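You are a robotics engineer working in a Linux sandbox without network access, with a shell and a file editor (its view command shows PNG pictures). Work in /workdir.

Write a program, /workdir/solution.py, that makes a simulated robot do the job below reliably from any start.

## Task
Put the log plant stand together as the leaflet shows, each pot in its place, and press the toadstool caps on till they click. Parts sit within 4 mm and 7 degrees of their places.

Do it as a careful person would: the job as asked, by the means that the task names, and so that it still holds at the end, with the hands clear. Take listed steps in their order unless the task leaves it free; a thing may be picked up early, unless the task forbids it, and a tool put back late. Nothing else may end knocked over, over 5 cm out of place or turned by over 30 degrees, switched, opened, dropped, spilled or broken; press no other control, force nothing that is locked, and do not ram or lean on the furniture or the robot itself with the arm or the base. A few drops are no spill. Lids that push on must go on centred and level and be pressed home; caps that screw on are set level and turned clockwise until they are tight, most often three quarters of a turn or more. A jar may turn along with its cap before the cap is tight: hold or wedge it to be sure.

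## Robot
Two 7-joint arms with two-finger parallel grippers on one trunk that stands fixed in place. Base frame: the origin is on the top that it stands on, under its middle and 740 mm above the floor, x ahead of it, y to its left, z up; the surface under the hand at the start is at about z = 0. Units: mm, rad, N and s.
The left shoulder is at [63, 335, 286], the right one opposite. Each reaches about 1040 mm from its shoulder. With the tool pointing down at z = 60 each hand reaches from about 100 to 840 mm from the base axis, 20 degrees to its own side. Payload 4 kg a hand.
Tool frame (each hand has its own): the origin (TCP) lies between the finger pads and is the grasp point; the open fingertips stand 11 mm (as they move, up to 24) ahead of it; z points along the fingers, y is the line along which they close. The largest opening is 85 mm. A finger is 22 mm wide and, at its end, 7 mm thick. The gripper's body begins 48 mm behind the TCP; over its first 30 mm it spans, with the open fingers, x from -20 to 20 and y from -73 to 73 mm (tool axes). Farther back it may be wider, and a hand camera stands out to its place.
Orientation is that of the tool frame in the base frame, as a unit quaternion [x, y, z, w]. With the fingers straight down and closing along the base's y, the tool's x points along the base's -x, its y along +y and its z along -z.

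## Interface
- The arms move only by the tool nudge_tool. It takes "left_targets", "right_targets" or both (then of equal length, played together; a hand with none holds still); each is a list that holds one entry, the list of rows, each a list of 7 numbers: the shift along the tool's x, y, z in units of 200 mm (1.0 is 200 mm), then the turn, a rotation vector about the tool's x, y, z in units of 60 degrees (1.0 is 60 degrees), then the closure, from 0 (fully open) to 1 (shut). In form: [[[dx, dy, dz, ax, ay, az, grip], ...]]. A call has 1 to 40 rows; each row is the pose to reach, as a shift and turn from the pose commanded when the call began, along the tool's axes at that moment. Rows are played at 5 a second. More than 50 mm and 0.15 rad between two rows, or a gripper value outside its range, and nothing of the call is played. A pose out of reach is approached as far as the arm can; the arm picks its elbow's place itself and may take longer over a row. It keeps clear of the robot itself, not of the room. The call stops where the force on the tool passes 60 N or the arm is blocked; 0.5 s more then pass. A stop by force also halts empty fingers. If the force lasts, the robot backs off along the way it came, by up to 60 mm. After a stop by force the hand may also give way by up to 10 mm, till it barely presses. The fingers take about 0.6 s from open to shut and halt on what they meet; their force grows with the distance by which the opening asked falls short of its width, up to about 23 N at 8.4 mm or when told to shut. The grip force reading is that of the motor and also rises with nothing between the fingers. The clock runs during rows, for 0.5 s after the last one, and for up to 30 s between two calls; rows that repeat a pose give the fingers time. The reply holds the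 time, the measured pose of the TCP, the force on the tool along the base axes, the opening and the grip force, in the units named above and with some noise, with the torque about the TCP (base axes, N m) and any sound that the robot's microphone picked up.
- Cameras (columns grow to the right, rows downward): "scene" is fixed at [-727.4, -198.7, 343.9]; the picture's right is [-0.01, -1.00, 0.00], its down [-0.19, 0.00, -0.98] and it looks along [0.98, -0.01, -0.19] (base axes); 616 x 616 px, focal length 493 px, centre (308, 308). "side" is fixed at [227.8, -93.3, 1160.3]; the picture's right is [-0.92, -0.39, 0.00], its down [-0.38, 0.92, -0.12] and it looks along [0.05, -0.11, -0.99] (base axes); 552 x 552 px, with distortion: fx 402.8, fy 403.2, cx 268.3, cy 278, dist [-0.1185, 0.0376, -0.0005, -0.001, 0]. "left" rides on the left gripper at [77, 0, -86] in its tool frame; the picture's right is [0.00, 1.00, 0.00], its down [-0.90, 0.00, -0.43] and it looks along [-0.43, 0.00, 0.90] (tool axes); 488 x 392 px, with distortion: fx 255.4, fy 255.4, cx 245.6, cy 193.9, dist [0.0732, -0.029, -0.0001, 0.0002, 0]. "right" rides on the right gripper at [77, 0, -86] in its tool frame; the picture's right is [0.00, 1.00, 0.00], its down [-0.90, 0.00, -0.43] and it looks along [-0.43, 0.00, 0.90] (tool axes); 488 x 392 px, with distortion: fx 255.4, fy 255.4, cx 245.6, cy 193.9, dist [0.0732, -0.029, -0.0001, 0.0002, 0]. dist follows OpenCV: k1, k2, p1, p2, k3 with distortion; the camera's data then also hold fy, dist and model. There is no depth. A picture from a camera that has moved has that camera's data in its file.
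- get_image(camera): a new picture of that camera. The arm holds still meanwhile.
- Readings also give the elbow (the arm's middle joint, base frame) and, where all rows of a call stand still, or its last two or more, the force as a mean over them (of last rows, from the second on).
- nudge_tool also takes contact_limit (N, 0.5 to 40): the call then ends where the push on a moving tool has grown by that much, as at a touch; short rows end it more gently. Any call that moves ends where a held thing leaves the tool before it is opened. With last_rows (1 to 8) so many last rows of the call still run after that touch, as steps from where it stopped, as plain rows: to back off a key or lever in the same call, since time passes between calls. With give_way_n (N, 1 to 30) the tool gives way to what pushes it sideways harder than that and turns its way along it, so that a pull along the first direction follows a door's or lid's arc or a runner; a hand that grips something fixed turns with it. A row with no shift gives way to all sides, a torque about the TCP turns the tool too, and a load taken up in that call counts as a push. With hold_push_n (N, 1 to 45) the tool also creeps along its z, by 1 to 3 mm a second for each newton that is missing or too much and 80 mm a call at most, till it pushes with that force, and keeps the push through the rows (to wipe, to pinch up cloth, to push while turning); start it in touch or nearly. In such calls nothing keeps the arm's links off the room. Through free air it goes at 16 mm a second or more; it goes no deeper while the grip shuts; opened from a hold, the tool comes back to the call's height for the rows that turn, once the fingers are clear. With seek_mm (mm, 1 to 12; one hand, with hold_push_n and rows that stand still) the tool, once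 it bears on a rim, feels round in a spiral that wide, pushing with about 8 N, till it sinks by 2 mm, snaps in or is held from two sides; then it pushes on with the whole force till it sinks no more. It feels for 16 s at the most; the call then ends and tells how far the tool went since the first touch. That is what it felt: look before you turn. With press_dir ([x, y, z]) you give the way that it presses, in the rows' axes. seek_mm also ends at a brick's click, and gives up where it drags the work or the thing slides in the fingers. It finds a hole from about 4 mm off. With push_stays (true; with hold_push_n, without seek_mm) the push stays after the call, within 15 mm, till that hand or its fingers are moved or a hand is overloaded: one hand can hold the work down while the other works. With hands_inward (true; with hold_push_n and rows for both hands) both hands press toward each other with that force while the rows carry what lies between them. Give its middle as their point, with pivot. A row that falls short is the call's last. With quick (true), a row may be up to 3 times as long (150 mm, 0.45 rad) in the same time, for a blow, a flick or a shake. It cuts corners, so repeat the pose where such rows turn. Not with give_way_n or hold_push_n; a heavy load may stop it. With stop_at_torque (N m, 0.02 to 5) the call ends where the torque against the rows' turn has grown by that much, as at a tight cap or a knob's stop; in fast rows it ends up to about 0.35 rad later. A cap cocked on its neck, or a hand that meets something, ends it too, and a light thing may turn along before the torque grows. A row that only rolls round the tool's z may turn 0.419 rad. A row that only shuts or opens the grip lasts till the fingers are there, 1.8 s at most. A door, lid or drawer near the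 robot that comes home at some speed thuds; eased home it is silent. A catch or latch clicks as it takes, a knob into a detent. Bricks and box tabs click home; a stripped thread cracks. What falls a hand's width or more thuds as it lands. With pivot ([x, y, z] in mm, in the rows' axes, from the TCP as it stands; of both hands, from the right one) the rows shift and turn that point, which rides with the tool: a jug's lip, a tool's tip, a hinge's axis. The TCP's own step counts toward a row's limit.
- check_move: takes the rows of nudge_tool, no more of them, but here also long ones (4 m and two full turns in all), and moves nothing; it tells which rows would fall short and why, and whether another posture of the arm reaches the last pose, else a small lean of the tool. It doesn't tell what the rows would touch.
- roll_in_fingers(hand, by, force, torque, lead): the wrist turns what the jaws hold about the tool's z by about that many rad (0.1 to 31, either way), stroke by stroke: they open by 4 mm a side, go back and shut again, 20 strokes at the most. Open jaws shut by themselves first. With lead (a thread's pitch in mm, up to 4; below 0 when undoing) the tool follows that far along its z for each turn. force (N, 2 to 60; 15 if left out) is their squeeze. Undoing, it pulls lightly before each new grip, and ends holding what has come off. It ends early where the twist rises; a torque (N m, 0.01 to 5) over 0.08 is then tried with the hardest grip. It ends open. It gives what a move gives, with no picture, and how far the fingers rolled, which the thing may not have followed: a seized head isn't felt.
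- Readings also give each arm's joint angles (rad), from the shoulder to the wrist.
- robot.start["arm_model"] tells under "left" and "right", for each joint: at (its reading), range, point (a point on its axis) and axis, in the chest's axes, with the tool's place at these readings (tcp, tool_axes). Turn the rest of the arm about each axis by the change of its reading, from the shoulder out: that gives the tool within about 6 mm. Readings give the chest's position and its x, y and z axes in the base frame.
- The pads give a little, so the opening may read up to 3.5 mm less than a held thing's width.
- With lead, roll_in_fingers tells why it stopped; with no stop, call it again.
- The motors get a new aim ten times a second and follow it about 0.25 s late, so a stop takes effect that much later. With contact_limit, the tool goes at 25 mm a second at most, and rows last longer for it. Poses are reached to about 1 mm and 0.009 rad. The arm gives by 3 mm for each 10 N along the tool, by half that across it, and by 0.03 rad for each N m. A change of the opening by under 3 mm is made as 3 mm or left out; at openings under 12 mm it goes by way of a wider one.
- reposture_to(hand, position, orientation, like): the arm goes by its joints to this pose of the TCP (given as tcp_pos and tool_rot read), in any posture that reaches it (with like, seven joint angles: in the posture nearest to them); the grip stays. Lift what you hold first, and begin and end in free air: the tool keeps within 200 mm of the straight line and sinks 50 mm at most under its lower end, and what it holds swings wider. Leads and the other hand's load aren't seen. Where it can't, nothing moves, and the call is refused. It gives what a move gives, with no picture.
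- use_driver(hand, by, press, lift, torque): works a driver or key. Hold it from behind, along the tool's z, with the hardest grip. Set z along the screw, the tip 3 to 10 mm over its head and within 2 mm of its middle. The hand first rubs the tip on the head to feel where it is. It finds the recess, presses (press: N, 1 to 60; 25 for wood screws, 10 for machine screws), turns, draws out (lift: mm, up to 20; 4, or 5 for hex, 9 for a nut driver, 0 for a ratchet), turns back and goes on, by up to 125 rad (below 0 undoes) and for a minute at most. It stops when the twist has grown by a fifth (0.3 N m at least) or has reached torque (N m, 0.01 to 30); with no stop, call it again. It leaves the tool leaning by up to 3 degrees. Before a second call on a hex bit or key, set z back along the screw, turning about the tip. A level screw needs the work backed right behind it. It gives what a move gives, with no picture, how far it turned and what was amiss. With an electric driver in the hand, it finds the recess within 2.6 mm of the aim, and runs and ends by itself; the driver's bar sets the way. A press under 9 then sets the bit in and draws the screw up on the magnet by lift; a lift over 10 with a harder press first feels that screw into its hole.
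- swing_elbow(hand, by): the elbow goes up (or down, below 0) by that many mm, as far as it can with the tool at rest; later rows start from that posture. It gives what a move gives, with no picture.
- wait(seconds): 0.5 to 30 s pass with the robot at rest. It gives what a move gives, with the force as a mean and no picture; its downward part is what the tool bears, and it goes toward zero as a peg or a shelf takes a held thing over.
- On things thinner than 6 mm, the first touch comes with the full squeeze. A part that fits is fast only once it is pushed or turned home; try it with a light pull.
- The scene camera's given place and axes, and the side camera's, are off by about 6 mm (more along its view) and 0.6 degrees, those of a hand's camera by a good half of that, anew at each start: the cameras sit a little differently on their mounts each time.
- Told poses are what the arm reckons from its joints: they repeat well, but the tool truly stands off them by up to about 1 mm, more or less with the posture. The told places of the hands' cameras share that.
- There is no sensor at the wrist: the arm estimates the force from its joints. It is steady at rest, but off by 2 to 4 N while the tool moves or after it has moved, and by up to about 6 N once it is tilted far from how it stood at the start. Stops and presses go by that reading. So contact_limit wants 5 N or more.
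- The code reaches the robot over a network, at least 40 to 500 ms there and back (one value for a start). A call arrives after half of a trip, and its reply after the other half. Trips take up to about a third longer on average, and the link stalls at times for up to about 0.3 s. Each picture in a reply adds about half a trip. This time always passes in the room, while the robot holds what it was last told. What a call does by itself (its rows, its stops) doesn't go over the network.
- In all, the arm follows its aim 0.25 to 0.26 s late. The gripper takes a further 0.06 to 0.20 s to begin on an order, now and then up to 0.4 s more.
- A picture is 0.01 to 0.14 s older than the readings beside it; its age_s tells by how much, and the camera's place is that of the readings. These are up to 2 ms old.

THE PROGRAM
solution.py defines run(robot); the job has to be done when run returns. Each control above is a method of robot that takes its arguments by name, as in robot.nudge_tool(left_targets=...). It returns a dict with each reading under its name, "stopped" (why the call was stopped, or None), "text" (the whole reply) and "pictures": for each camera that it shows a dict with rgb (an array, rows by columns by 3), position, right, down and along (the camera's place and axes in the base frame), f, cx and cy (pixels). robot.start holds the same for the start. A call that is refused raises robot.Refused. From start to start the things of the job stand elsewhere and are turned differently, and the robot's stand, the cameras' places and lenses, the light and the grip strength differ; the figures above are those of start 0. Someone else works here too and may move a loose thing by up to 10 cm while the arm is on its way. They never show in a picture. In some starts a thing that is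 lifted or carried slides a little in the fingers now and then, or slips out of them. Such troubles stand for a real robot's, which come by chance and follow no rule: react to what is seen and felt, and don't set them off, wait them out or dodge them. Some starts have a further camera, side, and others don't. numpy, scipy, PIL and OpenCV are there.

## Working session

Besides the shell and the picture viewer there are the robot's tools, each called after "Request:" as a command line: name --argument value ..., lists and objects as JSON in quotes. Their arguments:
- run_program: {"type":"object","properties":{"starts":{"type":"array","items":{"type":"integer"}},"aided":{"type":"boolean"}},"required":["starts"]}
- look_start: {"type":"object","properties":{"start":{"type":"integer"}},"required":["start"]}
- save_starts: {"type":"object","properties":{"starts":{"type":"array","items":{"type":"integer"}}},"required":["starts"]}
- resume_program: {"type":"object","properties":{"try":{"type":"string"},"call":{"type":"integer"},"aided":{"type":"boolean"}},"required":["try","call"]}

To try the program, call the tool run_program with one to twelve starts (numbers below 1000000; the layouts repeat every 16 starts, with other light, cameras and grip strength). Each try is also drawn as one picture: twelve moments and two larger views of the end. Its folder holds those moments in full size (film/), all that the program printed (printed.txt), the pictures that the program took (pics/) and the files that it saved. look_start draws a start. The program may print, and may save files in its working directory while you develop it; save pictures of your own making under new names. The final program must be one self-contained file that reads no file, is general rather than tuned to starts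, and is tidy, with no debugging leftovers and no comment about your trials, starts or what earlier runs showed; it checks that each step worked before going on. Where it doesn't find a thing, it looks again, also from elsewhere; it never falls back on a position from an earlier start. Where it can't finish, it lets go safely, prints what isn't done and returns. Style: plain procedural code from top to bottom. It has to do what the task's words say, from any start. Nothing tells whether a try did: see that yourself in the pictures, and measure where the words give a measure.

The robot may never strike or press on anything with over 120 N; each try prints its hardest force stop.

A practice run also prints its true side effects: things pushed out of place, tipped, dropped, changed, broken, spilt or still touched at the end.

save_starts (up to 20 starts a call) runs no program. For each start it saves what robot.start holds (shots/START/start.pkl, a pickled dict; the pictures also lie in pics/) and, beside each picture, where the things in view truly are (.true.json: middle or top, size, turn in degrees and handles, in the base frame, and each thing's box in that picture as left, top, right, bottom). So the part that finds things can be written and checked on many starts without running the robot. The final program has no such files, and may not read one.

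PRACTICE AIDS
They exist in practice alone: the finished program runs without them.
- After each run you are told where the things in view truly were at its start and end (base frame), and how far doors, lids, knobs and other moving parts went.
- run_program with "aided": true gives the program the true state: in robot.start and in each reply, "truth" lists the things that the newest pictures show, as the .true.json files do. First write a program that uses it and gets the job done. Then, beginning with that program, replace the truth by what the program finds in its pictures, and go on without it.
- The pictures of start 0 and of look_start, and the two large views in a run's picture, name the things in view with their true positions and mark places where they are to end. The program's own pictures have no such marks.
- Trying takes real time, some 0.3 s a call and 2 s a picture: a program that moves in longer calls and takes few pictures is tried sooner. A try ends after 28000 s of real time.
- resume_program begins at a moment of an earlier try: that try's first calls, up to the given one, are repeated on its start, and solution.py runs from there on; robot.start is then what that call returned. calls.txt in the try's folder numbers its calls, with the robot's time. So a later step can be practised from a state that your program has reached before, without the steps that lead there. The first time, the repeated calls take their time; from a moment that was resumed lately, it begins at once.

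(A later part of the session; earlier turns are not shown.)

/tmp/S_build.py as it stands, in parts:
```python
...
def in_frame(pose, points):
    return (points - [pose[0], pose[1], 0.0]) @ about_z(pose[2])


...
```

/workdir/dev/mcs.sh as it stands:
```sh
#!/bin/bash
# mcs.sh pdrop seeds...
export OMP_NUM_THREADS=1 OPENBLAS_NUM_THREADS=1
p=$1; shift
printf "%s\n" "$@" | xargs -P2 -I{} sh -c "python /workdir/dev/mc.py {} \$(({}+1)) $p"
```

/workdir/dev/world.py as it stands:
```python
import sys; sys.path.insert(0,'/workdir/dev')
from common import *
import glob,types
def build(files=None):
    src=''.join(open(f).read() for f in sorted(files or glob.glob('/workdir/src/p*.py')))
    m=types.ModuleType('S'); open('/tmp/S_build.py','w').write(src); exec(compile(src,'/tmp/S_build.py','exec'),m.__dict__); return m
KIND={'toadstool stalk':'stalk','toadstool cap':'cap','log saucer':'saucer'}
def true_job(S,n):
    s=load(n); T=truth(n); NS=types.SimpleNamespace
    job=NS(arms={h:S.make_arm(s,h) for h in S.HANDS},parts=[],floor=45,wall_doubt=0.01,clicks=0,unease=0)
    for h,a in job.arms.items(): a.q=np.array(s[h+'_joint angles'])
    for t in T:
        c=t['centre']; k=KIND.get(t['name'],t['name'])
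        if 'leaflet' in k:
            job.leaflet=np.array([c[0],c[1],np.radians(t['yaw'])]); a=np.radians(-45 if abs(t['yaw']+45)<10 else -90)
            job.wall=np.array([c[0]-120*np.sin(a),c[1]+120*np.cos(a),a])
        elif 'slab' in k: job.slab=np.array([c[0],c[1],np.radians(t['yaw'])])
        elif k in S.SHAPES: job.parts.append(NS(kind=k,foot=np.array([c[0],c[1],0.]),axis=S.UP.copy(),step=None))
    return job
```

```bash
cd /workdir/dev; cat > h3.py <<'E'
import re,glob,sys,numpy as np
for d in sorted(sum([glob.glob(f'/workdir/runs/{r}_start*') for r in sys.argv[1:]],[])):
    L=open(d+'/printed.txt').read().split('\n')
    for i,l in enumerate(L):
        if l.startswith('>> set_down'):
            j=i+1
            while j<len(L) and not L[j].startswith('>> '): j+=1
            seg=L[i:j]
            first=next((x for x in seg if x.startswith('    fit 1')),'')
            m=re.search(r'\] (.*?) mid.*tilt (\d+) e',first)
            way=[x for x in seg if x.startswith('  way') and 'None' not in x]
            pos=[x for x in seg if 'contact_limit' in x]
            out=[x for x in seg if x.startswith('    best')]
            sb=[x for x in seg if x.startswith('Setback')]
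            print(d[-11:],l[11:],m and m.groups(),way and way[-1][6:50],pos and re.search(r'\[.*?\]',pos[0])[0],pos and 'STOP' in pos[0],out and out[-1].split(' e',1)[1],sb)
E
python h3.py 011 012 013 014 015 016 018
```

```text
011_start11  pic 255 ('short log', '93') [] [] [] [] ['Setback: there is no place to set the short log down']
011_start11  pic 259 ('short log', '96') [] [] [] [] ['Setback: there is no place to set the short log down']
011_start11  pic 263 ('short log', '96') [] [] [] [] ['Setback: there is no place to set the short log down']
011_start11  pic 267 ('short log', '96') [] [] [] [] ['Setback: there is no place to set the short log down']
011_start11  pic 271 ('short log', '79') [] [] [] [] ['Setback: there is no place to set the short log down']
011_start11  pic 275 ('short log', '96') 61 ('left', 'tilt', 75, 'cost', 5.9, 'lift', [144.1, 129.6, 29.2] False [] []
011_start11  pic 308 ('tall log', '0') 1885 ('right', 'tilt', 0, 'cost', 0.6, 'lift [158.1, 86.6, 104.2] True [] []
/011_start2  pic 128 ('blue pot', '0') [] [] [] [] ['Setback: the blue pot left the hand']
/011_start7  pic 72 ('cap', '0') 2422 ('right', 'tilt', -30, 'cost', 0.7, 'li [363.6, -156.3, 27.1] True [] []
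/011_start7  pic 78 ('cap', '0') 2544 ('right', 'tilt', -30, 'cost', 0.6, 'li [348.2, -433.8, 26.4] True [] []
/011_start7  pic 84 ('cap', '0') 2106 ('right', 'tilt', -30, 'cost', 0.6, 'li [306.1, -393.8, 27.1] True [] []
/011_start7  pic 90 ('cap', '0') 2358 ('right', 'tilt', -30, 'cost', 0.6, 'li [307.6, -435.8, 26.2] True [] []
/011_start7  pic 96 ('cap', '0') 2339 ('right', 'tilt', -30, 'cost', 0.6, 'li [284.9, -415.5, 26.6] True [] []
/011_start7  pic 102 ('cap', '0') 1989 ('right', 'tilt', -30, 'cost', 0.6, 'li [283.3, -416.2, 26.5] True [] []
/011_start7  pic 108 ('cap', '0') 2504 ('right', 'tilt', -30, 'cost', 0.6, 'li [305.6, -436.7, 26.6] True [] []
013_start22  pic 64 ('orange pot', '79') 592 ('left', 'tilt', 49, 'cost', 0.8, 'lift' [234.0, -444.8, 47.9] True 1.36 c0.39 s1.0 err [-0.7  0.1  0. ] tilt 0 []
013_start22  pic 70 ('cap', '180') 237 ('left', 'tilt', 68, 'cost', 0.7, 'lift' [-100.1, -177.9, 30.2] True 0.78 c0.51 s1.0 err [1.1 1.7 0. ] tilt 180 []
013_start22  pic 76 ('stalk', '98') 2351 ('right', 'tilt', 68, 'cost', 0.7, 'lif [363.4, -701.0, 22.5] False 0.44 c0.15 s1.0 err [-0.9  0.9  0. ] tilt 0 []
013_start22  pic 82 ('cap', '180') 540 ('left', 'tilt', 68, 'cost', 0.7, 'lift' [-161.5, -198.9, 26.4] False 0.79 c0.51 s1.0 err [0.2 1.4 0. ] tilt 180 []
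013_start22  pic 88 ('cap', '180') 100 ('right', 'tilt', -15, 'cost', -11.1, 'l [-100.3, -178.0, 28.0] True 1.28 c0.63 s1.0 err [ 0.6 -0.4  0. ] tilt 0 []
013_start23  pic 59 ('short log', '93') 1209 ('right', 'tilt', 75, 'cost', 4.4, 'lif [478.0, -298.9, 27.9] False 1.37 c0.86 s1.0 err [ 0.9 -0.5 -0.5] tilt 0 []
013_start23  pic 65 ('white pot', '75') 100 ('right', 'tilt', 30, 'cost', -12.5, 'li [426.4, -452.5, 48.9] True 1.06 c0.30 s1.0 err [-0.3 -0.5  0. ] tilt 0 []
013_start24  pic 60 ('tall log', '91') 2466 ('right', 'tilt', 75, 'cost', 0.7, 'lif [12.9, -168.5, 96.1] True 1.32 c0.93 s0.6 err [-0.2 -0.6 -0.5] tilt 0 []
013_start24  pic 66 ('white pot', '77') 76 ('right', 'tilt', -30, 'cost', -12.5, 'li [774.6, -339.1, 48.4] True 0.99 c0.27 s1.0 err [-1.3 -0.3  0. ] tilt 0 []
013_start25  pic 77 ('medium log', '92') 2367 ('right', 'tilt', 75, 'cost', 0.7, 'lif [193.1, 138.9, 60.0] False 0.41 c0.33 s1.0 err [-17.3   1.1  25. ] tilt 91 []
013_start28  pic 57 ('tall log', '90') 2315 ('right', 'tilt', 75, 'cost', 0.6, 'lif [747.9, -247.7, 96.4] False 1.28 c0.79 s0.9 err [ 1.   1.2 -0.5] tilt 0 []
013_start29  pic 36 ('saucer', '0') 4893 ('right', 'tilt', 45, 'cost', 0.6, 'lif [536.9, -399.7, 25.0] True 0.99 c0.93 s1.0 err [-0.3 -0.3  0. ] tilt 0 []
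013_start29  pic 59 ('cap', '180') 110 ('left', 'tilt', 75, 'cost', 6.4, 'lift' [-49.9, -159.6, 28.8] True 0.83 c0.71 s1.0 err [-0.3 -0.7  0. ] tilt 180 []
013_start29  pic 65 ('stalk', '96') 715 ('left', 'tilt', 68, 'cost', 0.7, 'lift' [322.8, -529.1, 23.0] False 0.66 c0.21 s1.0 err [ 0.5 -0.3  0. ] tilt 0 []
013_start29  pic 71 ('cap', '180') [] [] [] [] ['Setback stopped (right hand): the force on the tool passed its limit at 60 N (the readings are from after the stop); the commanded pose is now the measured one']
013_start29  pic 72 ('cap', '110') [] [] [] [] ['Setback stopped (right hand): the force on the tool passed its limit at 60 N (the readings are from after the stop); the commanded pose is now the measured one']
013_start29  pic 73 ('cap', '108') [] [] [] [] ['Setback stopped (right hand): the force on the tool passed its limit at 76 N (the readings are from after the stop); the commanded pose is now the measured one']
013_start29  pic 74 ('cap', '107') [] [] [] [] ['Setback stopped (right hand): the force on the tool passed its limit at 70 N (the readings are from after the stop); the commanded pose is now the measured one']
013_start29  pic 75 ('cap', '106') [] [] [] [] ['Setback stopped (right hand): the force on the tool passed its limit at 67 N (the readings are from after the stop); the commanded pose is now the measured one']
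013_start29  pic 76 ('cap', '105') [] [] [] [] ['Setback stopped (right hand): the force on the tool passed its limit at 67 N (the readings are from after the stop); the commanded pose is now the measured one']
013_start29  pic 77 ('cap', '105') [] [] [] [] ['Setback stopped (right hand): the force on the tool passed its limit at 67 N (the readings are from after the stop); the commanded pose is now the measured one']
013_start29  pic 78 ('cap', '103') [] [] [] [] ['Setback stopped (right hand): the force on the tool passed its limit at 76 N (the readings are from after the stop); the commanded pose is now the measured one']
013_start29  pic 79 ('cap', '101') [] [] [] [] ['Setback stopped (right hand): the arm was blocked (hand on something outside); the commanded pose is now the measured one']
013_start29  pic 80 ('cap', '114') [] [] [] [] ['Setback stopped (right hand): the force on the tool passed its limit at 77 N (the readings are from after the stop); the commanded pose is now the measured one']
013_start29  pic 81 ('cap', '112') [] [] [] [] ['Setback stopped (right hand): the force on the tool passed its limit at 60 N (the readings are from after the stop); the commanded pose is now the measured one']
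013_start29  pic 82 ('cap', '118') [] [] [] [] ['Setback stopped (right hand): the force on the tool passed its limit at 69 N (the readings are from after the stop); the commanded pose is now the measured one']
013_start29  pic 83 ('cap', '117') [] [] [] [] ['Setback stopped (right hand): the force on the tool passed its limit at 68 N (the readings are from after the stop); the commanded pose is now the measured one']
013_start29  pic 84 ('cap', '116') [] [] [] [] ['Setback stopped (right hand): the force on the tool passed its limit at 73 N (the readings are from after the stop); the commanded pose is now the measured one']
013_start29  pic 85 ('cap', '113') [] [] [] [] ['Setback stopped (right hand): the force on the tool passed its limit at 60 N (the readings are from after the stop); the commanded pose is now the measured one']
013_start30  pic 70 ('tall log', '90') 1256 ('left', 'tilt', 75, 'cost', 0.6, 'lift [741.8, -216.2, 96.7] False 1.10 c0.72 s1.0 err [-0.1  0.5 -0.5] tilt 0 []
013_start30  pic 76 ('orange pot', '77') 4639 ('right', 'tilt', 47, 'cost', 0.6, 'lif [539.6, -309.6, 47.9] True 1.31 c0.41 s1.0 err [-1.   0.7  0. ] tilt 0 []
013_start30  pic 82 ('stalk', '96') 100 ('right', 'tilt', 30, 'cost', -12.5, 'li [253.8, -466.2, 24.1] False 0.43 c0.87 s1.0 err [12.5  1.  12. ] tilt 96 []
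013_start31  pic 57 ('white pot', '75') 4485 ('right', 'tilt', 46, 'cost', 0.6, 'lif [442.2, -313.6, 48.2] True 1.19 c0.33 s1.0 err [-0.3  0.9  0. ] tilt 0 []
013_start31  pic 63 ('stalk', '96') 97 ('right', 'tilt', 30, 'cost', -12.0, 'lif [-126.6, -173.4, 27.1] False 0.45 c0.68 s1.0 err [0.5 0.  0. ] tilt 0 []
015_start32  pic 134 ('saucer', '85') 3954 ('right', 'tilt', 40, 'cost', 0.7, 'lif [334.8, -433.0, 31.3] True 0.98 c0.89 s1.0 err [-0.4  0.3  0. ] tilt 0 []
015_start33  pic 50 ('cap', '14') 4135 ('left', 'tilt', 14, 'cost', 0.6, 'lift [481.5, 160.2, 25.1] False 1.46 c0.65 s1.0 err [-0.4 -0.2  0. ] tilt 0 []
015_start38  pic 156 ('cap', '0') 6697 ('right', 'tilt', 0, 'cost', 0.6, 'lift [526.9, -444.0, 24.6] True 1.36 c0.64 s1.0 err [-0.6  0.3  0. ] tilt 0 []
015_start38  pic 162 ('cap', '0') 6282 ('right', 'tilt', 0, 'cost', 0.6, 'lift [505.3, -465.5, 24.1] True 1.37 c0.63 s1.0 err [-0.1 -0.2  0. ] tilt 0 []
015_start38  pic 168 ('cap', '0') 6873 ('right', 'tilt', 0, 'cost', 0.6, 'lift [484.5, -444.3, 24.3] True 1.35 c0.65 s1.0 err [-0.7  0.8  0. ] tilt 0 []
015_start38  pic 174 ('cap', '0') 6923 ('right', 'tilt', 0, 'cost', 0.6, 'lift [462.8, -423.2, 24.5] True 1.34 c0.63 s1.0 err [-0.5  0.6  0. ] tilt 0 []
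015_start38  pic 180 ('cap', '0') 5676 ('right', 'tilt', 0, 'cost', 0.6, 'lift [441.7, -444.7, 24.5] True 1.34 c0.63 s1.0 err [-0.4  0.4  0. ] tilt 0 []
015_start38  pic 186 ('cap', '0') 6891 ('right', 'tilt', 0, 'cost', 0.6, 'lift [462.6, -423.6, 24.4] True 1.33 c0.63 s1.0 err [-0.2  0.3  0. ] tilt 0 []
015_start38  pic 192 ('cap', '0') 6089 ('right', 'tilt', 0, 'cost', 0.6, 'lift [441.9, -402.4, 24.0] True 1.35 c0.64 s1.0 err [0.  0.7 0. ] tilt 0 []
015_start38  pic 198 ('cap', '0') 5625 ('right', 'tilt', 0, 'cost', 0.6, 'lift [399.3, -444.5, 23.9] False 1.36 c0.62 s1.0 err [0.1 0.4 0. ] tilt 0 []
015_start38  pic 204 ('cap', '0') 7400 ('right', 'tilt', 0, 'cost', 0.6, 'lift [378.0, -465.8, 23.9] True 1.36 c0.62 s1.0 err [0.  0.4 0. ] tilt 0 []
015_start38  pic 210 ('cap', '0') 6209 ('right', 'tilt', 0, 'cost', 0.6, 'lift [399.3, -486.4, 24.5] True 1.34 c0.61 s1.0 err [0.3 1.1 0. ] tilt 0 []
015_start38  pic 216 ('cap', '0') 6710 ('right', 'tilt', 0, 'cost', 0.6, 'lift [420.5, -465.8, 24.5] True 1.35 c0.63 s1.0 err [-1.   1.2  0. ] tilt 0 []
015_start38  pic 222 ('cap', '0') 6613 ('right', 'tilt', 0, 'cost', 0.6, 'lift [441.8, -444.9, 24.5] True 1.36 c0.63 s1.0 err [-0.2  0.9  0. ] tilt 0 []
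015_start38  pic 228 ('cap', '0') 5929 ('right', 'tilt', 0, 'cost', 0.6, 'lift [441.9, -445.2, 24.1] True 1.37 c0.65 s1.0 err [-0.2  0.7  0. ] tilt 0 []
015_start38  pic 234 ('cap', '0') 6405 ('right', 'tilt', 0, 'cost', 0.6, 'lift [442.1, -444.7, 24.2] True 1.34 c0.62 s1.0 err [-0.4  0.4  0. ] tilt 0 []
015_start41  pic 106 ('medium log', '91') 231 ('left', 'tilt', 75, 'cost', 1.0, 'lift' [129.1, -146.6, 61.7] False 1.37 c0.85 s1.0 err [0.3 0.7 0. ] tilt 0 []
015_start47  pic 125 ('saucer', '32') 5039 ('right', 'tilt', 15, 'cost', 0.7, 'lif [378.5, -574.3, 21.9] False 1.11 c0.90 s1.0 err [-0.4  1.1  0. ] tilt 0 []
015_start47  pic 150 ('saucer', '2') 4446 ('right', 'tilt', -15, 'cost', 0.8, 'li [401.6, -386.3, 21.8] True 1.13 c0.85 s1.0 err [-1.6  0.1  0. ] tilt 0 []
015_start47  pic 171 ('saucer', '32') 4739 ('right', 'tilt', 15, 'cost', 1.2, 'lif [399.6, -348.3, 22.1] True 1.12 c0.92 s1.0 err [0.1 0.3 0. ] tilt 0 []
015_start47  pic 206 ('medium log', '0') 289 ('left', 'tilt', 0, 'cost', 0.6, 'lift', [184.9, -90.7, 68.9] True 1.38 c0.78 s1.0 err [ 0.2 -0.   0. ] tilt 0 []
016_start56  pic 151 ('white pot', '76') 3852 ('right', 'tilt', 47, 'cost', 0.7, 'lif [472.0, -362.2, 45.6] False 1.27 c0.21 s1.0 err [1.2 0.8 0. ] tilt 0 []
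018_start64  pic 87 ('cap', '0') 1423 ('left', 'tilt', 0, 'cost', 1.5, 'lift' [130.0, -159.4, 24.3] True 1.35 c0.59 s1.0 err [-0.4 -0.3  0. ] tilt 0 []
018_start64  pic 145 ('tall log', '91') 2369 ('right', 'tilt', 61, 'cost', 0.7, 'lif [166.0, 112.8, 101.7] True 1.57 c0.78 s1.0 err [ 0.4 -0.4 -0.5] tilt 0 []
018_start64  pic 179 ('tall log', '90') 780 ('left', 'tilt', 75, 'cost', 0.8, 'lift' [557.9, -431.5, 96.3] False 1.17 c0.72 s0.9 err [-0.1  0.5 -0.5] tilt 0 []
018_start65  pic 112 ('cap', '80') 3154 ('left', 'tilt', 50, 'cost', 0.6, 'lift [336.4, 69.6, 25.5] True 1.45 c0.66 s1.0 err [-0.8 -0.4  0. ] tilt 0 []
018_start65  pic 151 ('cap', '180') 445 ('right', 'tilt', 75, 'cost', 2.8, 'lift [463.6, 156.7, 28.8] True 1.27 c0.66 s0.8 err [ 0.5 -0.9  0. ] tilt 0 []
018_start65  pic 166 ('cap', '180') 384 ('right', 'tilt', 75, 'cost', 2.3, 'lift [462.3, 217.7, 28.8] True 1.18 c0.61 s0.8 err [ 0.7 -1.5  0. ] tilt 0 []
018_start66  pic 432 ('short log', '96') 432 ('right', 'tilt', 75, 'cost', 1.5, 'lift [268.6, 0.1, 34.7] False 1.03 c0.86 s0.8 err [ 0.3 -0.3 -0.5] tilt 0 []
018_start67  pic 337 ('cap', '86') 1369 ('left', 'tilt', 56, 'cost', 0.8, 'lift [306.1, -412.5, 24.0] False 1.22 c0.58 s1.0 err [-0.   0.9  0. ] tilt 0 []
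018_start67  pic 353 ('cap', '180') 636 ('right', 'tilt', 75, 'cost', 2.2, 'lift [714.4, -244.1, 28.6] True 0.77 c0.58 s1.0 err [-0.3 -0.3  0. ] tilt 180 []
018_start67  pic 359 ('cap', '180') 379 ('right', 'tilt', 75, 'cost', 2.4, 'lift [462.3, -523.6, 30.3] True [] ['Setback: the cap left the hand']
018_start68  pic 140 ('tall log', '90') 2955 ('right', 'tilt', 45, 'cost', 0.7, 'lif [187.5, -34.2, 101.3] False 1.33 c0.52 s0.9 err [-1.2  0.2  2.2] tilt 91 []
018_start68  pic 146 ('tall log', '91') 2830 ('right', 'tilt', -45, 'cost', 0.6, 'li [413.8, -348.6, 109.7] True 1.64 c0.79 s0.9 err [-1.2 -1.2 -0.5] tilt 0 []
018_start68  pic 182 ('tall log', '90') 3009 ('right', 'tilt', 46, 'cost', 0.8, 'lif [503.6, -332.7, 105.7] True 1.03 c0.82 s1.0 err [-0.3  0.4 -0.5] tilt 0 []
018_start68  pic 214 ('tall log', '92') 1442 ('left', 'tilt', 62, 'cost', 0.9, 'lift [353.6, -496.8, 106.0] False 1.37 c0.87 s1.0 err [-0.1  0.1 -0.5] tilt 0 []
018_start69  pic 85 ('cap', '180') 872 ('right', 'tilt', 75, 'cost', 2.4, 'lift [14.7, -151.5, 29.6] True 1.31 c0.68 s0.6 err [ 1.6 -1.8  0. ] tilt 0 []
018_start69  pic 189 ('saucer', '180') 68 ('left', 'tilt', 75, 'cost', 2.9, 'lift', [286.0, -440.1, 30.1] False 0.76 c0.91 s0.7 err [-0.1  0.1  0. ] tilt 0 []
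018_start69  pic 222 ('saucer', '180') [] [] [] [] ['Setback: the part left the right hand']
018_start69  pic 253 ('saucer', '90') 955 ('left', 'tilt', -45, 'cost', 1.2, 'lift [384.4, -548.0, 26.7] False 1.12 c0.80 s1.0 err [0.1 0.  0. ] tilt 0 []
018_start69  pic 267 ('saucer', '84') 849 ('right', 'tilt', 75, 'cost', 1.3, 'lift [215.2, -476.1, 34.6] False 0.88 c0.77 s0.4 err [-1.3  1.2  0. ] tilt 0 []
018_start69  pic 464 ('white pot', '76') 3678 ('right', 'tilt', 46, 'cost', 0.9, 'lif [311.8, -562.4, 46.5] True 0.96 c0.32 s1.0 err [-1.4  1.   0. ] tilt 0 []
018_start70  pic 198 ('saucer', '17') 5567 ('right', 'tilt', 0, 'cost', 0.7, 'lift [380.0, -514.9, 28.6] True 1.07 c0.89 s1.0 err [-0.5 -1.4  0. ] tilt 0 []
018_start71  pic 87 ('cap', '47') 3432 ('right', 'tilt', 30, 'cost', 0.6, 'lif [271.0, -379.2, 27.8] False 1.28 c0.61 s1.0 err [ 0.1 -1.4  0. ] tilt 0 []
018_start71  pic 101 ('cap', '180') 401 ('right', 'tilt', 75, 'cost', 2.5, 'lift [232.4, -385.5, 28.2] True 1.17 c0.67 s0.7 err [-1.7 -1.7  0. ] tilt 0 []
018_start71  pic 134 ('cap', '180') 408 ('right', 'tilt', 75, 'cost', 2.4, 'lift [771.6, -268.8, 27.4] True 1.11 c0.70 s0.6 err [-2.8 -0.5  0. ] tilt 0 []
018_start71  pic 174 ('short log', '91') 1611 ('left', 'tilt', 61, 'cost', 0.9, 'lift [384.0, -414.1, 39.6] False 1.21 c0.95 s1.0 err [ 0.2 -0.1 -0.5] tilt 0 []
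018_start72  pic 87 ('stalk', '96') 34 ('left', 'tilt', 75, 'cost', 4.5, 'lift', [-120.6, -123.7, 28.9] True 0.10 c-0.53 s0.9 err [34.8 -7.9 -0.8] tilt 96 ['Setback: the stalk is not where it was']
018_start72  pic 119 ('stalk', '96') 1158 ('left', 'tilt', 51, 'cost', 0.7, 'lift [567.7, -440.4, 24.9] False 0.48 c0.60 s1.0 err [-0.4  0.8  0. ] tilt 0 []
```

```bash
cd /workdir/dev; mkdir -p /tmp/stuck; rm -f /tmp/stuck/*; (time ./mcs.sh 0.15 $(seq 0 63)) > /tmp/mc_a.txt 2>&1; grep -c ^OK /tmp/mc_a.txt; grep ^FAIL /tmp/mc_a.txt; tail -4 /tmp/mc_a.txt
```

```text
Still running in the background as job /tmp/bash_jobs.1000/cea0b4db4529 (pid 7729).
```

```bash
cd /workdir/dev; cat > h4.py <<'E'
import re,glob,sys,numpy as np,collections
R=[]
for d in sorted(sum([glob.glob(f'/workdir/runs/{r}_start*') for r in sys.argv[1:]],[])):
    for l in open(d+'/printed.txt'):
        m=re.search(r'best moved \[.*?\] (.*?) mid \[.*?\] tilt (\d+) e(\S+) c(\S+) s(\S+) (?:err \[(.*?)\] tilt (\d+))?',l)
        if m and float(m[5])<=1.0:
            err=np.linalg.norm(np.array(m[6].split(),float)) if m[6] else 999
            R.append((d[-11:],m[1],int(m[2]),float(m[3]),float(m[4]),float(m[5]),round(err,1),int(m[7] or -1)))
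good=[r for r in R if r[6]<5 and abs(r[2]-r[7])<15]; bad=[r for r in R if r not in good]
print(len(good),len(bad))
for k in sorted({r[1] for r in good}):
    a=np.array([r[3:5] for r in good if r[1]==k]); print(k,len(a),'edges',np.percentile(a[:,0],[0,1,5,50]).round(2),'col',np.percentile(a[:,1],[0,1,5,50]).round(2))
print('good, low'); [print('  ',r) for r in good if r[3]<0.38 or r[4]<-0.4]
print('bad'); [print('  ',r) for r in bad]
E
python h4.py 011 012 013 014 015 016 018
```

```text
1573 18
blue pot 87 edges [0.82 0.84 0.89 1.04] col [0.22 0.23 0.24 0.33]
cap 346 edges [0.59 0.72 0.8  1.34] col [-0.25  0.33  0.5   0.64]
medium log 107 edges [0.91 0.96 1.11 1.36] col [0.26 0.44 0.5  0.8 ]
orange pot 100 edges [0.86 0.88 0.93 1.09] col [0.22 0.22 0.3  0.39]
saucer 303 edges [0.71 0.76 0.84 1.04] col [0.07 0.26 0.49 0.81]
short log 108 edges [0.74 0.81 1.02 1.25] col [-0.41 -0.05  0.34  0.8 ]
stalk 246 edges [0.28 0.38 0.5  0.72] col [-0.76 -0.66 -0.17  0.64]
tall log 147 edges [0.77 0.89 1.1  1.45] col [0.09 0.22 0.34 0.71]
white pot 129 edges [0.   0.57 0.63 0.81] col [0.   0.12 0.16 0.23]
good, low
   ('013_start29', 'white pot', 0, 0.0, 0.0, 0.0, np.float64(0.5), 0)
   ('018_start67', 'stalk', 0, 0.82, -0.63, 1.0, np.float64(0.0), 0)
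   ('018_start67', 'stalk', 0, 0.82, -0.55, 1.0, np.float64(0.3), 0)
   ('018_start67', 'stalk', 0, 0.3, 0.26, 1.0, np.float64(1.2), 0)
   ('018_start67', 'stalk', 0, 0.9, -0.67, 1.0, np.float64(0.8), 0)
   ('018_start67', 'stalk', 0, 0.28, 0.19, 1.0, np.float64(0.9), 0)
   ('018_start67', 'stalk', 0, 0.66, -0.42, 1.0, np.float64(1.1), 0)
   ('018_start67', 'stalk', 0, 0.79, -0.72, 1.0, np.float64(0.6), 0)
   ('018_start67', 'stalk', 0, 0.88, -0.76, 1.0, np.float64(0.4), 0)
   ('018_start67', 'stalk', 0, 0.8, -0.55, 1.0, np.float64(0.1), 0)
   ('018_start67', 'stalk', 0, 0.98, -0.64, 1.0, np.float64(0.6), 0)
   ('018_start71', 'short log', 0, 0.74, -0.41, 1.0, np.float64(1.6), 0)
bad
   ('013_start25', 'medium log', 0, 0.41, 0.33, 1.0, np.float64(30.4), 91)
   ('013_start28', 'orange pot', 78, 0.0, 0.0, 0.0, np.float64(58.3), 0)
   ('013_start30', 'stalk', 0, 0.43, 0.87, 1.0, np.float64(17.4), 96)
   ('013_start31', 'cap', 90, 0.25, -1.0, 1.0, np.float64(83.1), 0)
   ('015_start46', 'white pot', 78, 0.0, 0.0, 0.0, np.float64(95.9), 0)
   ('015_start47', 'short log', 0, 0.99, 0.32, 1.0, np.float64(127.4), 0)
   ('015_start47', 'short log', 0, 0.92, 0.19, 1.0, np.float64(126.9), 0)
   ('015_start47', 'short log', 0, 0.78, 0.3, 1.0, np.float64(127.3), 0)
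   ('016_start51', 'cap', 84, 0.21, -0.81, 0.4, np.float64(31.2), 0)
   ('016_start59', 'orange pot', 0, 0.0, -0.95, 1.0, np.float64(68.4), 0)
   ('018_start66', 'cap', 93, 0.82, 0.81, 0.6, np.float64(7.0), 89)
   ('018_start69', 'cap', 180, 0.74, 0.42, 1.0, np.float64(5.1), 180)
   ('018_start69', 'saucer', 180, 1.27, 0.88, 1.0, 999, -1)
   ('018_start69', 'saucer', 180, 1.34, 0.87, 1.0, 999, -1)
   ('018_start69', 'saucer', 180, 1.05, 0.71, 1.0, 999, -1)
   ('018_start71', 'cap', 180, 0.75, 0.53, 1.0, np.float64(5.4), 180)
   ('018_start71', 'cap', 180, 0.7, 0.31, 1.0, np.float64(7.4), 180)
   ('018_start72', 'stalk', 78, 0.1, -0.53, 0.9, np.float64(35.7), 96)
```

```bash
cd /workdir/dev; cat > h5.py <<'E'
from rp import *
import re
S=build(); Z=[];Y=[]
for d in sorted(sum([glob.glob(f'/workdir/runs/{r}_start*') for r in sys.argv[1:]],[])):
    n=int(d.split('start')[1]); job=true_job(S,n%16)
    L=open(d+'/printed.txt').read().split('\n')
    for i,l in enumerate(L):
        if l.startswith(('>> seat','>> set_down')):
            j=i+1
            while j<len(L) and not L[j].startswith('>> '): j+=1
            seg=L[i:j]; P=[]
            hand=l.split()[3][0] if 'seat' in l else None
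            for x in seg:
                m=re.match(r'    \d+ repos (.) \S+ \[(.*?)\].*gap (\S+)',x)
                if m and (m[1]==hand or hand is None and 15<float(m[3])<60): P.append(np.array(m[2].split(','),float))
            if P:
                P=np.array(P); y=S.in_frame(job.wall,P)[:,1].min()+800; Z.append(P[:,2].max()); Y.append(y)
                if y<120 or Z[-1]>330: print(d[-11:],l,len(P),'z',Z[-1],'edge',round(y))
print(len(Z),np.percentile(Z,[50,75,90,95,99]),np.percentile(Y,[1,5,10,50]))
print([S.in_frame(true_job(S,n).wall,np.zeros(3))[1].round()+800 for n in range(16)])
print([min(S.in_frame(true_job(S,n).wall,p.foot)[1] for p in true_job(S,n).parts).round()+800 for n in range(16)])
E
python h5.py 016 018; cat /tmp/mc_a.txt | grep -c .; grep ^FAIL /tmp/mc_a.txt
```

```text
018_start64 >> set_down pic 179 5 z 338.6 edge 305
018_start69 >> seat 3 left pic 91 3 z 413.9 edge 251
018_start69 >> set_down pic 222 5 z 414.7 edge 266
018_start69 >> set_down pic 253 10 z 392.6 edge 217
018_start69 >> seat 11 right pic 470 6 z 283.6 edge 14
018_start72 >> set_down pic 87 7 z 343.7 edge 133
018_start72 >> set_down pic 119 8 z 460.2 edge 114
287 [194.1  241.8  267.86 286.3  395.58] [132.44 220.08 249.02 346.95]
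[np.float64(261.0), np.float64(55.0), np.float64(259.0), np.float64(254.0), np.float64(268.0), np.float64(360.0), np.float64(356.0), np.float64(261.0), np.float64(306.0), np.float64(356.0), np.float64(56.0), np.float64(256.0), np.float64(259.0), np.float64(261.0), np.float64(268.0), np.float64(350.0)]
[np.float64(174.0), np.float64(128.0), np.float64(193.0), np.float64(231.0), np.float64(196.0), np.float64(237.0), np.float64(123.0), np.float64(217.0), np.float64(207.0), np.float64(248.0), np.float64(225.0), np.float64(205.0), np.float64(200.0), np.float64(162.0), np.float64(173.0), np.float64(184.0)]
242
FAIL 2 t 400 cpu 19 minc 20 paths 2/57 DROP 3 SETDOWN 0 PUSH 0 Setback: no 4 Setback: there 0 NEAR 0 UNREACHED 0 SLAB 0
FAIL 5 t 177 cpu 13 minc -17 paths 0/26 DROP 0 SETDOWN 0 PUSH 0 Setback: no 3 Setback: there 0 NEAR 1 UNREACHED 0 SLAB 1
FAIL 6 t 498 cpu 17 minc 11 paths 0/56 DROP 1 SETDOWN 0 PUSH 0 Setback: no 3 Setback: there 0 NEAR 0 UNREACHED 0 SLAB 0
FAIL 10 t 215 cpu 16 minc 26 paths 0/32 DROP 0 SETDOWN 0 PUSH 0 Setback: no 3 Setback: there 0 NEAR 0 UNREACHED 0 SLAB 1
FAIL 13 t 581 cpu 17 minc 11 paths 0/61 DROP 1 SETDOWN 0 PUSH 1 Setback: no 4 Setback: there 0 NEAR 0 UNREACHED 0 SLAB 0
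FAIL 21 t 213 cpu 10 minc -17 paths 0/32 DROP 1 SETDOWN 0 PUSH 0 Setback: no 3 Setback: there 0 NEAR 1 UNREACHED 0 SLAB 0
FAIL 32 t 751 cpu 23 minc 22 paths 0/83 DROP 5 SETDOWN 2 PUSH 0 Setback: no 4 Setback: there 0 NEAR 0 UNREACHED 0 SLAB 0
FAIL 34 t 209 cpu 9 minc 25 paths 0/37 DROP 1 SETDOWN 0 PUSH 0 Setback: no 4 Setback: there 0 NEAR 0 UNREACHED 0 SLAB 0
FAIL 33 t 589 cpu 20 minc 22 paths 0/73 DROP 1 SETDOWN 0 PUSH 0 Setback: no 4 Setback: there 0 NEAR 0 UNREACHED 0 SLAB 0
FAIL 36 t 197 cpu 7 minc 23 paths 0/33 DROP 1 SETDOWN 0 PUSH 0 Setback: no 3 Setback: there 0 NEAR 0 UNREACHED 0 SLAB 1
FAIL 40 t 530 cpu 18 minc 23 paths 0/59 DROP 1 SETDOWN 0 PUSH 0 Setback: no 4 Setback: there 0 NEAR 0 UNREACHED 0 SLAB 0
FAIL 44 t 187 cpu 11 minc 21 paths 0/25 DROP 0 SETDOWN 0 PUSH 0 Setback: no 3 Setback: there 0 NEAR 0 UNREACHED 0 SLAB 1
FAIL 48 t 616 cpu 20 minc 22 paths 0/73 DROP 2 SETDOWN 1 PUSH 0 Setback: no 4 Setback: there 0 NEAR 0 UNREACHED 0 SLAB 0
FAIL 55 t 793 cpu 29 minc 19 paths 1/91 DROP 3 SETDOWN 2 PUSH 1 Setback: no 3 Setback: there 0 NEAR 0 UNREACHED 0 SLAB 0
FAIL 58 t 156 cpu 11 minc 29 paths 0/26 DROP 0 SETDOWN 0 PUSH 0 Setback: no 3 Setback: there 0 NEAR 0 UNREACHED 0 SLAB 1
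```

```bash
cd /workdir/dev; cat /tmp/bash_jobs.1000/cea0b4db4529/stdout; python stuck.py; grep -A8 ^FAIL /tmp/mc_a.txt | grep -v "^OK\|^--" | cut -c1-150 | head -150
```

```text
49
FAIL 2 t 400 cpu 19 minc 20 paths 2/57 DROP 3 SETDOWN 0 PUSH 0 Setback: no 4 Setback: there 0 NEAR 0 UNREACHED 0 SLAB 0
FAIL 5 t 177 cpu 13 minc -17 paths 0/26 DROP 0 SETDOWN 0 PUSH 0 Setback: no 3 Setback: there 0 NEAR 1 UNREACHED 0 SLAB 1
FAIL 6 t 498 cpu 17 minc 11 paths 0/56 DROP 1 SETDOWN 0 PUSH 0 Setback: no 3 Setback: there 0 NEAR 0 UNREACHED 0 SLAB 0
FAIL 10 t 215 cpu 16 minc 26 paths 0/32 DROP 0 SETDOWN 0 PUSH 0 Setback: no 3 Setback: there 0 NEAR 0 UNREACHED 0 SLAB 1
FAIL 13 t 581 cpu 17 minc 11 paths 0/61 DROP 1 SETDOWN 0 PUSH 1 Setback: no 4 Setback: there 0 NEAR 0 UNREACHED 0 SLAB 0
FAIL 21 t 213 cpu 10 minc -17 paths 0/32 DROP 1 SETDOWN 0 PUSH 0 Setback: no 3 Setback: there 0 NEAR 1 UNREACHED 0 SLAB 0
FAIL 32 t 751 cpu 23 minc 22 paths 0/83 DROP 5 SETDOWN 2 PUSH 0 Setback: no 4 Setback: there 0 NEAR 0 UNREACHED 0 SLAB 0
FAIL 34 t 209 cpu 9 minc 25 paths 0/37 DROP 1 SETDOWN 0 PUSH 0 Setback: no 4 Setback: there 0 NEAR 0 UNREACHED 0 SLAB 0
FAIL 33 t 589 cpu 20 minc 22 paths 0/73 DROP 1 SETDOWN 0 PUSH 0 Setback: no 4 Setback: there 0 NEAR 0 UNREACHED 0 SLAB 0
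FAIL 36 t 197 cpu 7 minc 23 paths 0/33 DROP 1 SETDOWN 0 PUSH 0 Setback: no 3 Setback: there 0 NEAR 0 UNREACHED 0 SLAB 1
FAIL 40 t 530 cpu 18 minc 23 paths 0/59 DROP 1 SETDOWN 0 PUSH 0 Setback: no 4 Setback: there 0 NEAR 0 UNREACHED 0 SLAB 0
FAIL 44 t 187 cpu 11 minc 21 paths 0/25 DROP 0 SETDOWN 0 PUSH 0 Setback: no 3 Setback: there 0 NEAR 0 UNREACHED 0 SLAB 1
FAIL 48 t 616 cpu 20 minc 22 paths 0/73 DROP 2 SETDOWN 1 PUSH 0 Setback: no 4 Setback: there 0 NEAR 0 UNREACHED 0 SLAB 0
FAIL 55 t 793 cpu 29 minc 19 paths 1/91 DROP 3 SETDOWN 2 PUSH 1 Setback: no 3 Setback: there 0 NEAR 0 UNREACHED 0 SLAB 0
FAIL 58 t 156 cpu 11 minc 29 paths 0/26 DROP 0 SETDOWN 0 PUSH 0 Setback: no 3 Setback: there 0 NEAR 0 UNREACHED 0 SLAB 1

real	11m5.022s
user	21m43.196s
sys	0m8.808s
FAIL 2 t 400 cpu 19 minc 20 paths 2/57 DROP 3 SETDOWN 0 PUSH 0 Setback: no 4 Setback: there 0 NEAR 0 UNREACHED 0 SLAB 0
         moved stalk [451. -70.   0.] [373.35 -35.78   0.  ]
         Setback: not where it was
         DROP cap [ 222. -311.  116.]
           lands cap [ 245. -309.   10.] tilt 180 room 50
         Setback: the held thing left the tool
         DROP cap [ 256. -315.  115.]
           lands cap [ 255. -294.   10.] tilt 0 room 33
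         Setback: the held thing left the tool
FAIL 5 t 177 cpu 13 minc -17 paths 0/26 DROP 0 SETDOWN 0 PUSH 0 Setback: no 3 Setback: there 0 NEAR 1 UNREACHED 0 SLAB 1
         NEAR left -17
         SLAB moved [ 222.   -190.     -0.79] [ 298.62 -142.62   -0.81]
         Setback: no hand gets at the stalk
         Setback: no hand gets at the stalk
         Setback: no hand gets at the stalk
         Not done: stalk (right peg), cap (left peg), cap (right peg), short log (short peg), medium log (medium peg), tall log (tall peg), saucer (sh
FAIL 6 t 498 cpu 17 minc 11 paths 0/56 DROP 1 SETDOWN 0 PUSH 0 Setback: no 3 Setback: there 0 NEAR 0 UNREACHED 0 SLAB 0
         DROP blue pot [ 378. -242.  229.]
           lands blue pot [ 380. -247.   48.] tilt 78 room 2
         Setback: left the hand
         Setback: no hand gets at the blue pot
         Setback: no hand gets at the blue pot
         Setback: no hand gets at the blue pot
         Not done: blue pot (short peg), white pot (medium peg), orange pot (tall peg)
FAIL 10 t 215 cpu 16 minc 26 paths 0/32 DROP 0 SETDOWN 0 PUSH 0 Setback: no 3 Setback: there 0 NEAR 0 UNREACHED 0 SLAB 1
         SLAB moved [ 322.   -292.     -1.57] [ 352.97 -207.03   -1.59]
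         Setback: no hand gets at the cap
         Setback: no hand gets at the cap
         Setback: no hand gets at the cap
         Not done: cap (right peg), short log (short peg), medium log (medium peg), tall log (tall peg), saucer (short peg), saucer (medium peg), sauc
FAIL 13 t 581 cpu 17 minc 11 paths 0/61 DROP 1 SETDOWN 0 PUSH 1 Setback: no 4 Setback: there 0 NEAR 0 UNREACHED 0 SLAB 0
         moved short log [118. 151.   0.] [70.71 97.45  0.  ]
         Setback: not where it was
         DROP saucer [ 648. -262.  113.]
           lands saucer [788. -73.  29.] tilt 90 room 1
         Setback: the held thing left the tool
         PUSH saucer [788. -73.  29.] [-46.  46.  -0.]
           lands saucer [749. -34.  29.] tilt 90 room 2
         Setback: no hand gets at the saucer
FAIL 21 t 213 cpu 10 minc -17 paths 0/32 DROP 1 SETDOWN 0 PUSH 0 Setback: no 3 Setback: there 0 NEAR 1 UNREACHED 0 SLAB 0
         NEAR left -17
         DROP stalk [ 181. -346.  119.]
           lands stalk [ 120. -351.   22.] tilt 0 room 0
         Setback: the held thing left the tool
         Setback: no hand gets at the stalk
         Setback: no hand gets at the stalk
         Setback: no hand gets at the stalk
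         Not done: stalk (right peg), cap (left peg), cap (right peg), short log (short peg), medium log (medium peg), tall log (tall peg), saucer (sh
FAIL 32 t 751 cpu 23 minc 22 paths 0/83 DROP 5 SETDOWN 2 PUSH 0 Setback: no 4 Setback: there 0 NEAR 0 UNREACHED 0 SLAB 0
         DROP short log [117. 182. 130.]
           lands short log [102. 181.  24.] tilt 0 room 78
         Setback: the held thing left the tool
         DROP saucer [323. -96. 250.]
           lands saucer [ 251. -159.   38.] tilt 0 room 1
         Setback: left the hand
         SETDOWN saucer [ 386. -373.    8.] lean 0 tool 15
           lands saucer [ 386. -373.   11.] tilt 0 room 68
FAIL 34 t 209 cpu 9 minc 25 paths 0/37 DROP 1 SETDOWN 0 PUSH 0 Setback: no 4 Setback: there 0 NEAR 0 UNREACHED 0 SLAB 0
         moved stalk [451. -70.   0.] [495.07 -62.8    0.  ]
         Setback: not where it was
         DROP stalk [492. -66. 119.]
           lands stalk [523. -73.  22.] tilt 0 room 1
         Setback: the held thing left the tool
         Setback: no hand gets at the stalk
         Setback: no hand gets at the stalk
         Setback: no hand gets at the stalk
FAIL 33 t 589 cpu 20 minc 22 paths 0/73 DROP 1 SETDOWN 0 PUSH 0 Setback: no 4 Setback: there 0 NEAR 0 UNREACHED 0 SLAB 0
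         moved white pot [ 173. -434.    0.] [ 232.9  -416.15    0.  ]
         Setback: not where it was
         DROP orange pot [ 360. -147.  286.]
           lands orange pot [ 314. -164.   48.] tilt 78 room 0
         Setback: left the hand
         Setback: no hand gets at the orange pot
         Setback: no hand gets at the orange pot
         Setback: no hand gets at the orange pot
FAIL 36 t 197 cpu 7 minc 23 paths 0/33 DROP 1 SETDOWN 0 PUSH 0 Setback: no 3 Setback: there 0 NEAR 0 UNREACHED 0 SLAB 1
         SLAB moved [ 293.   -120.     -0.79] [ 236.93 -129.42   -0.78]
         DROP stalk [311.  45. 117.]
           lands stalk [346.  92.   9.] tilt 97 room 2
         Setback: the held thing left the tool
         Setback: no hand gets at the stalk
         Setback: no hand gets at the stalk
         Setback: no hand gets at the stalk
         Not done: stalk (right peg), cap (left peg), cap (right peg), short log (short peg), medium log (medium peg), tall log (tall peg), saucer (sh
FAIL 40 t 530 cpu 18 minc 23 paths 0/59 DROP 1 SETDOWN 0 PUSH 0 Setback: no 4 Setback: there 0 NEAR 0 UNREACHED 0 SLAB 0
         moved saucer [ 466. -347.    0.] [ 418.87 -416.68    0.  ]
         Setback: not where it was
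         DROP blue pot [ 275. -217.  218.]
           lands blue pot [ 305. -189.   52.] tilt 0 room 1
         Setback: left the hand
         Setback: no hand gets at the blue pot
         Setback: no hand gets at the blue pot
         Setback: no hand gets at the blue pot
FAIL 44 t 187 cpu 11 minc 21 paths 0/25 DROP 0 SETDOWN 0 PUSH 0 Setback: no 3 Setback: there 0 NEAR 0 UNREACHED 0 SLAB 1
         SLAB moved [ 280.   -127.     -2.46] [ 344.81 -184.68   -2.49]
         Setback: no hand gets at the stalk
         Setback: no hand gets at the stalk
         Setback: no hand gets at the stalk
         Not done: stalk (right peg), cap (left peg), cap (right peg), short log (short peg), medium log (medium peg), tall log (tall peg), saucer (sh
FAIL 48 t 616 cpu 20 minc 22 paths 0/73 DROP 2 SETDOWN 1 PUSH 0 Setback: no 4 Setback: there 0 NEAR 0 UNREACHED 0 SLAB 0
         moved cap [201.  -1.   0.] [242.     5.57   0.  ]
         Setback: not where it was
         DROP short log [117. 182. 130.]
           lands short log [101.  -0.  18.] tilt 91 room 29
         Setback: the held thing left the tool
         SETDOWN short log [195. 157.  21.] lean 0 tool 46
           lands short log [195. 157.  24.] tilt 0 room 149
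         DROP blue pot [ 293. -183.  216.]
FAIL 55 t 793 cpu 29 minc 19 paths 1/91 DROP 3 SETDOWN 2 PUSH 1 Setback: no 3 Setback: there 0 NEAR 0 UNREACHED 0 SLAB 0
         DROP cap [104. -83. 116.]
           lands cap [ 85. -83.  10.] tilt 180 room 48
         Setback: the held thing left the tool
         nopath left True [ 2.35  1.49  1.07  1.06 -0.07  1.82 -2.06] [ 1.53  1.15  0.77  1.04 -1.39  0.58 -2.23]
         SETDOWN cap [ 309. -477.   18.] lean 60 tool 45
           lands cap [ 309. -477.   10.] tilt 0 room 122
         DROP medium log [ 50. 169. 161.]
           lands medium log [130. -82.  18.] tilt 91 room 2
FAIL 58 t 156 cpu 11 minc 29 paths 0/26 DROP 0 SETDOWN 0 PUSH 0 Setback: no 3 Setback: there 0 NEAR 0 UNREACHED 0 SLAB 1
         SLAB moved [ 322.   -292.     -1.57] [ 280.31 -216.31   -1.61]
         Setback: no hand gets at the stalk
         Setback: no hand gets at the stalk
         Setback: no hand gets at the stalk
         Not done: stalk (right peg), cap (left peg), cap (right peg), short log (short peg), medium log (medium peg), tall log (tall peg), saucer (sh
```

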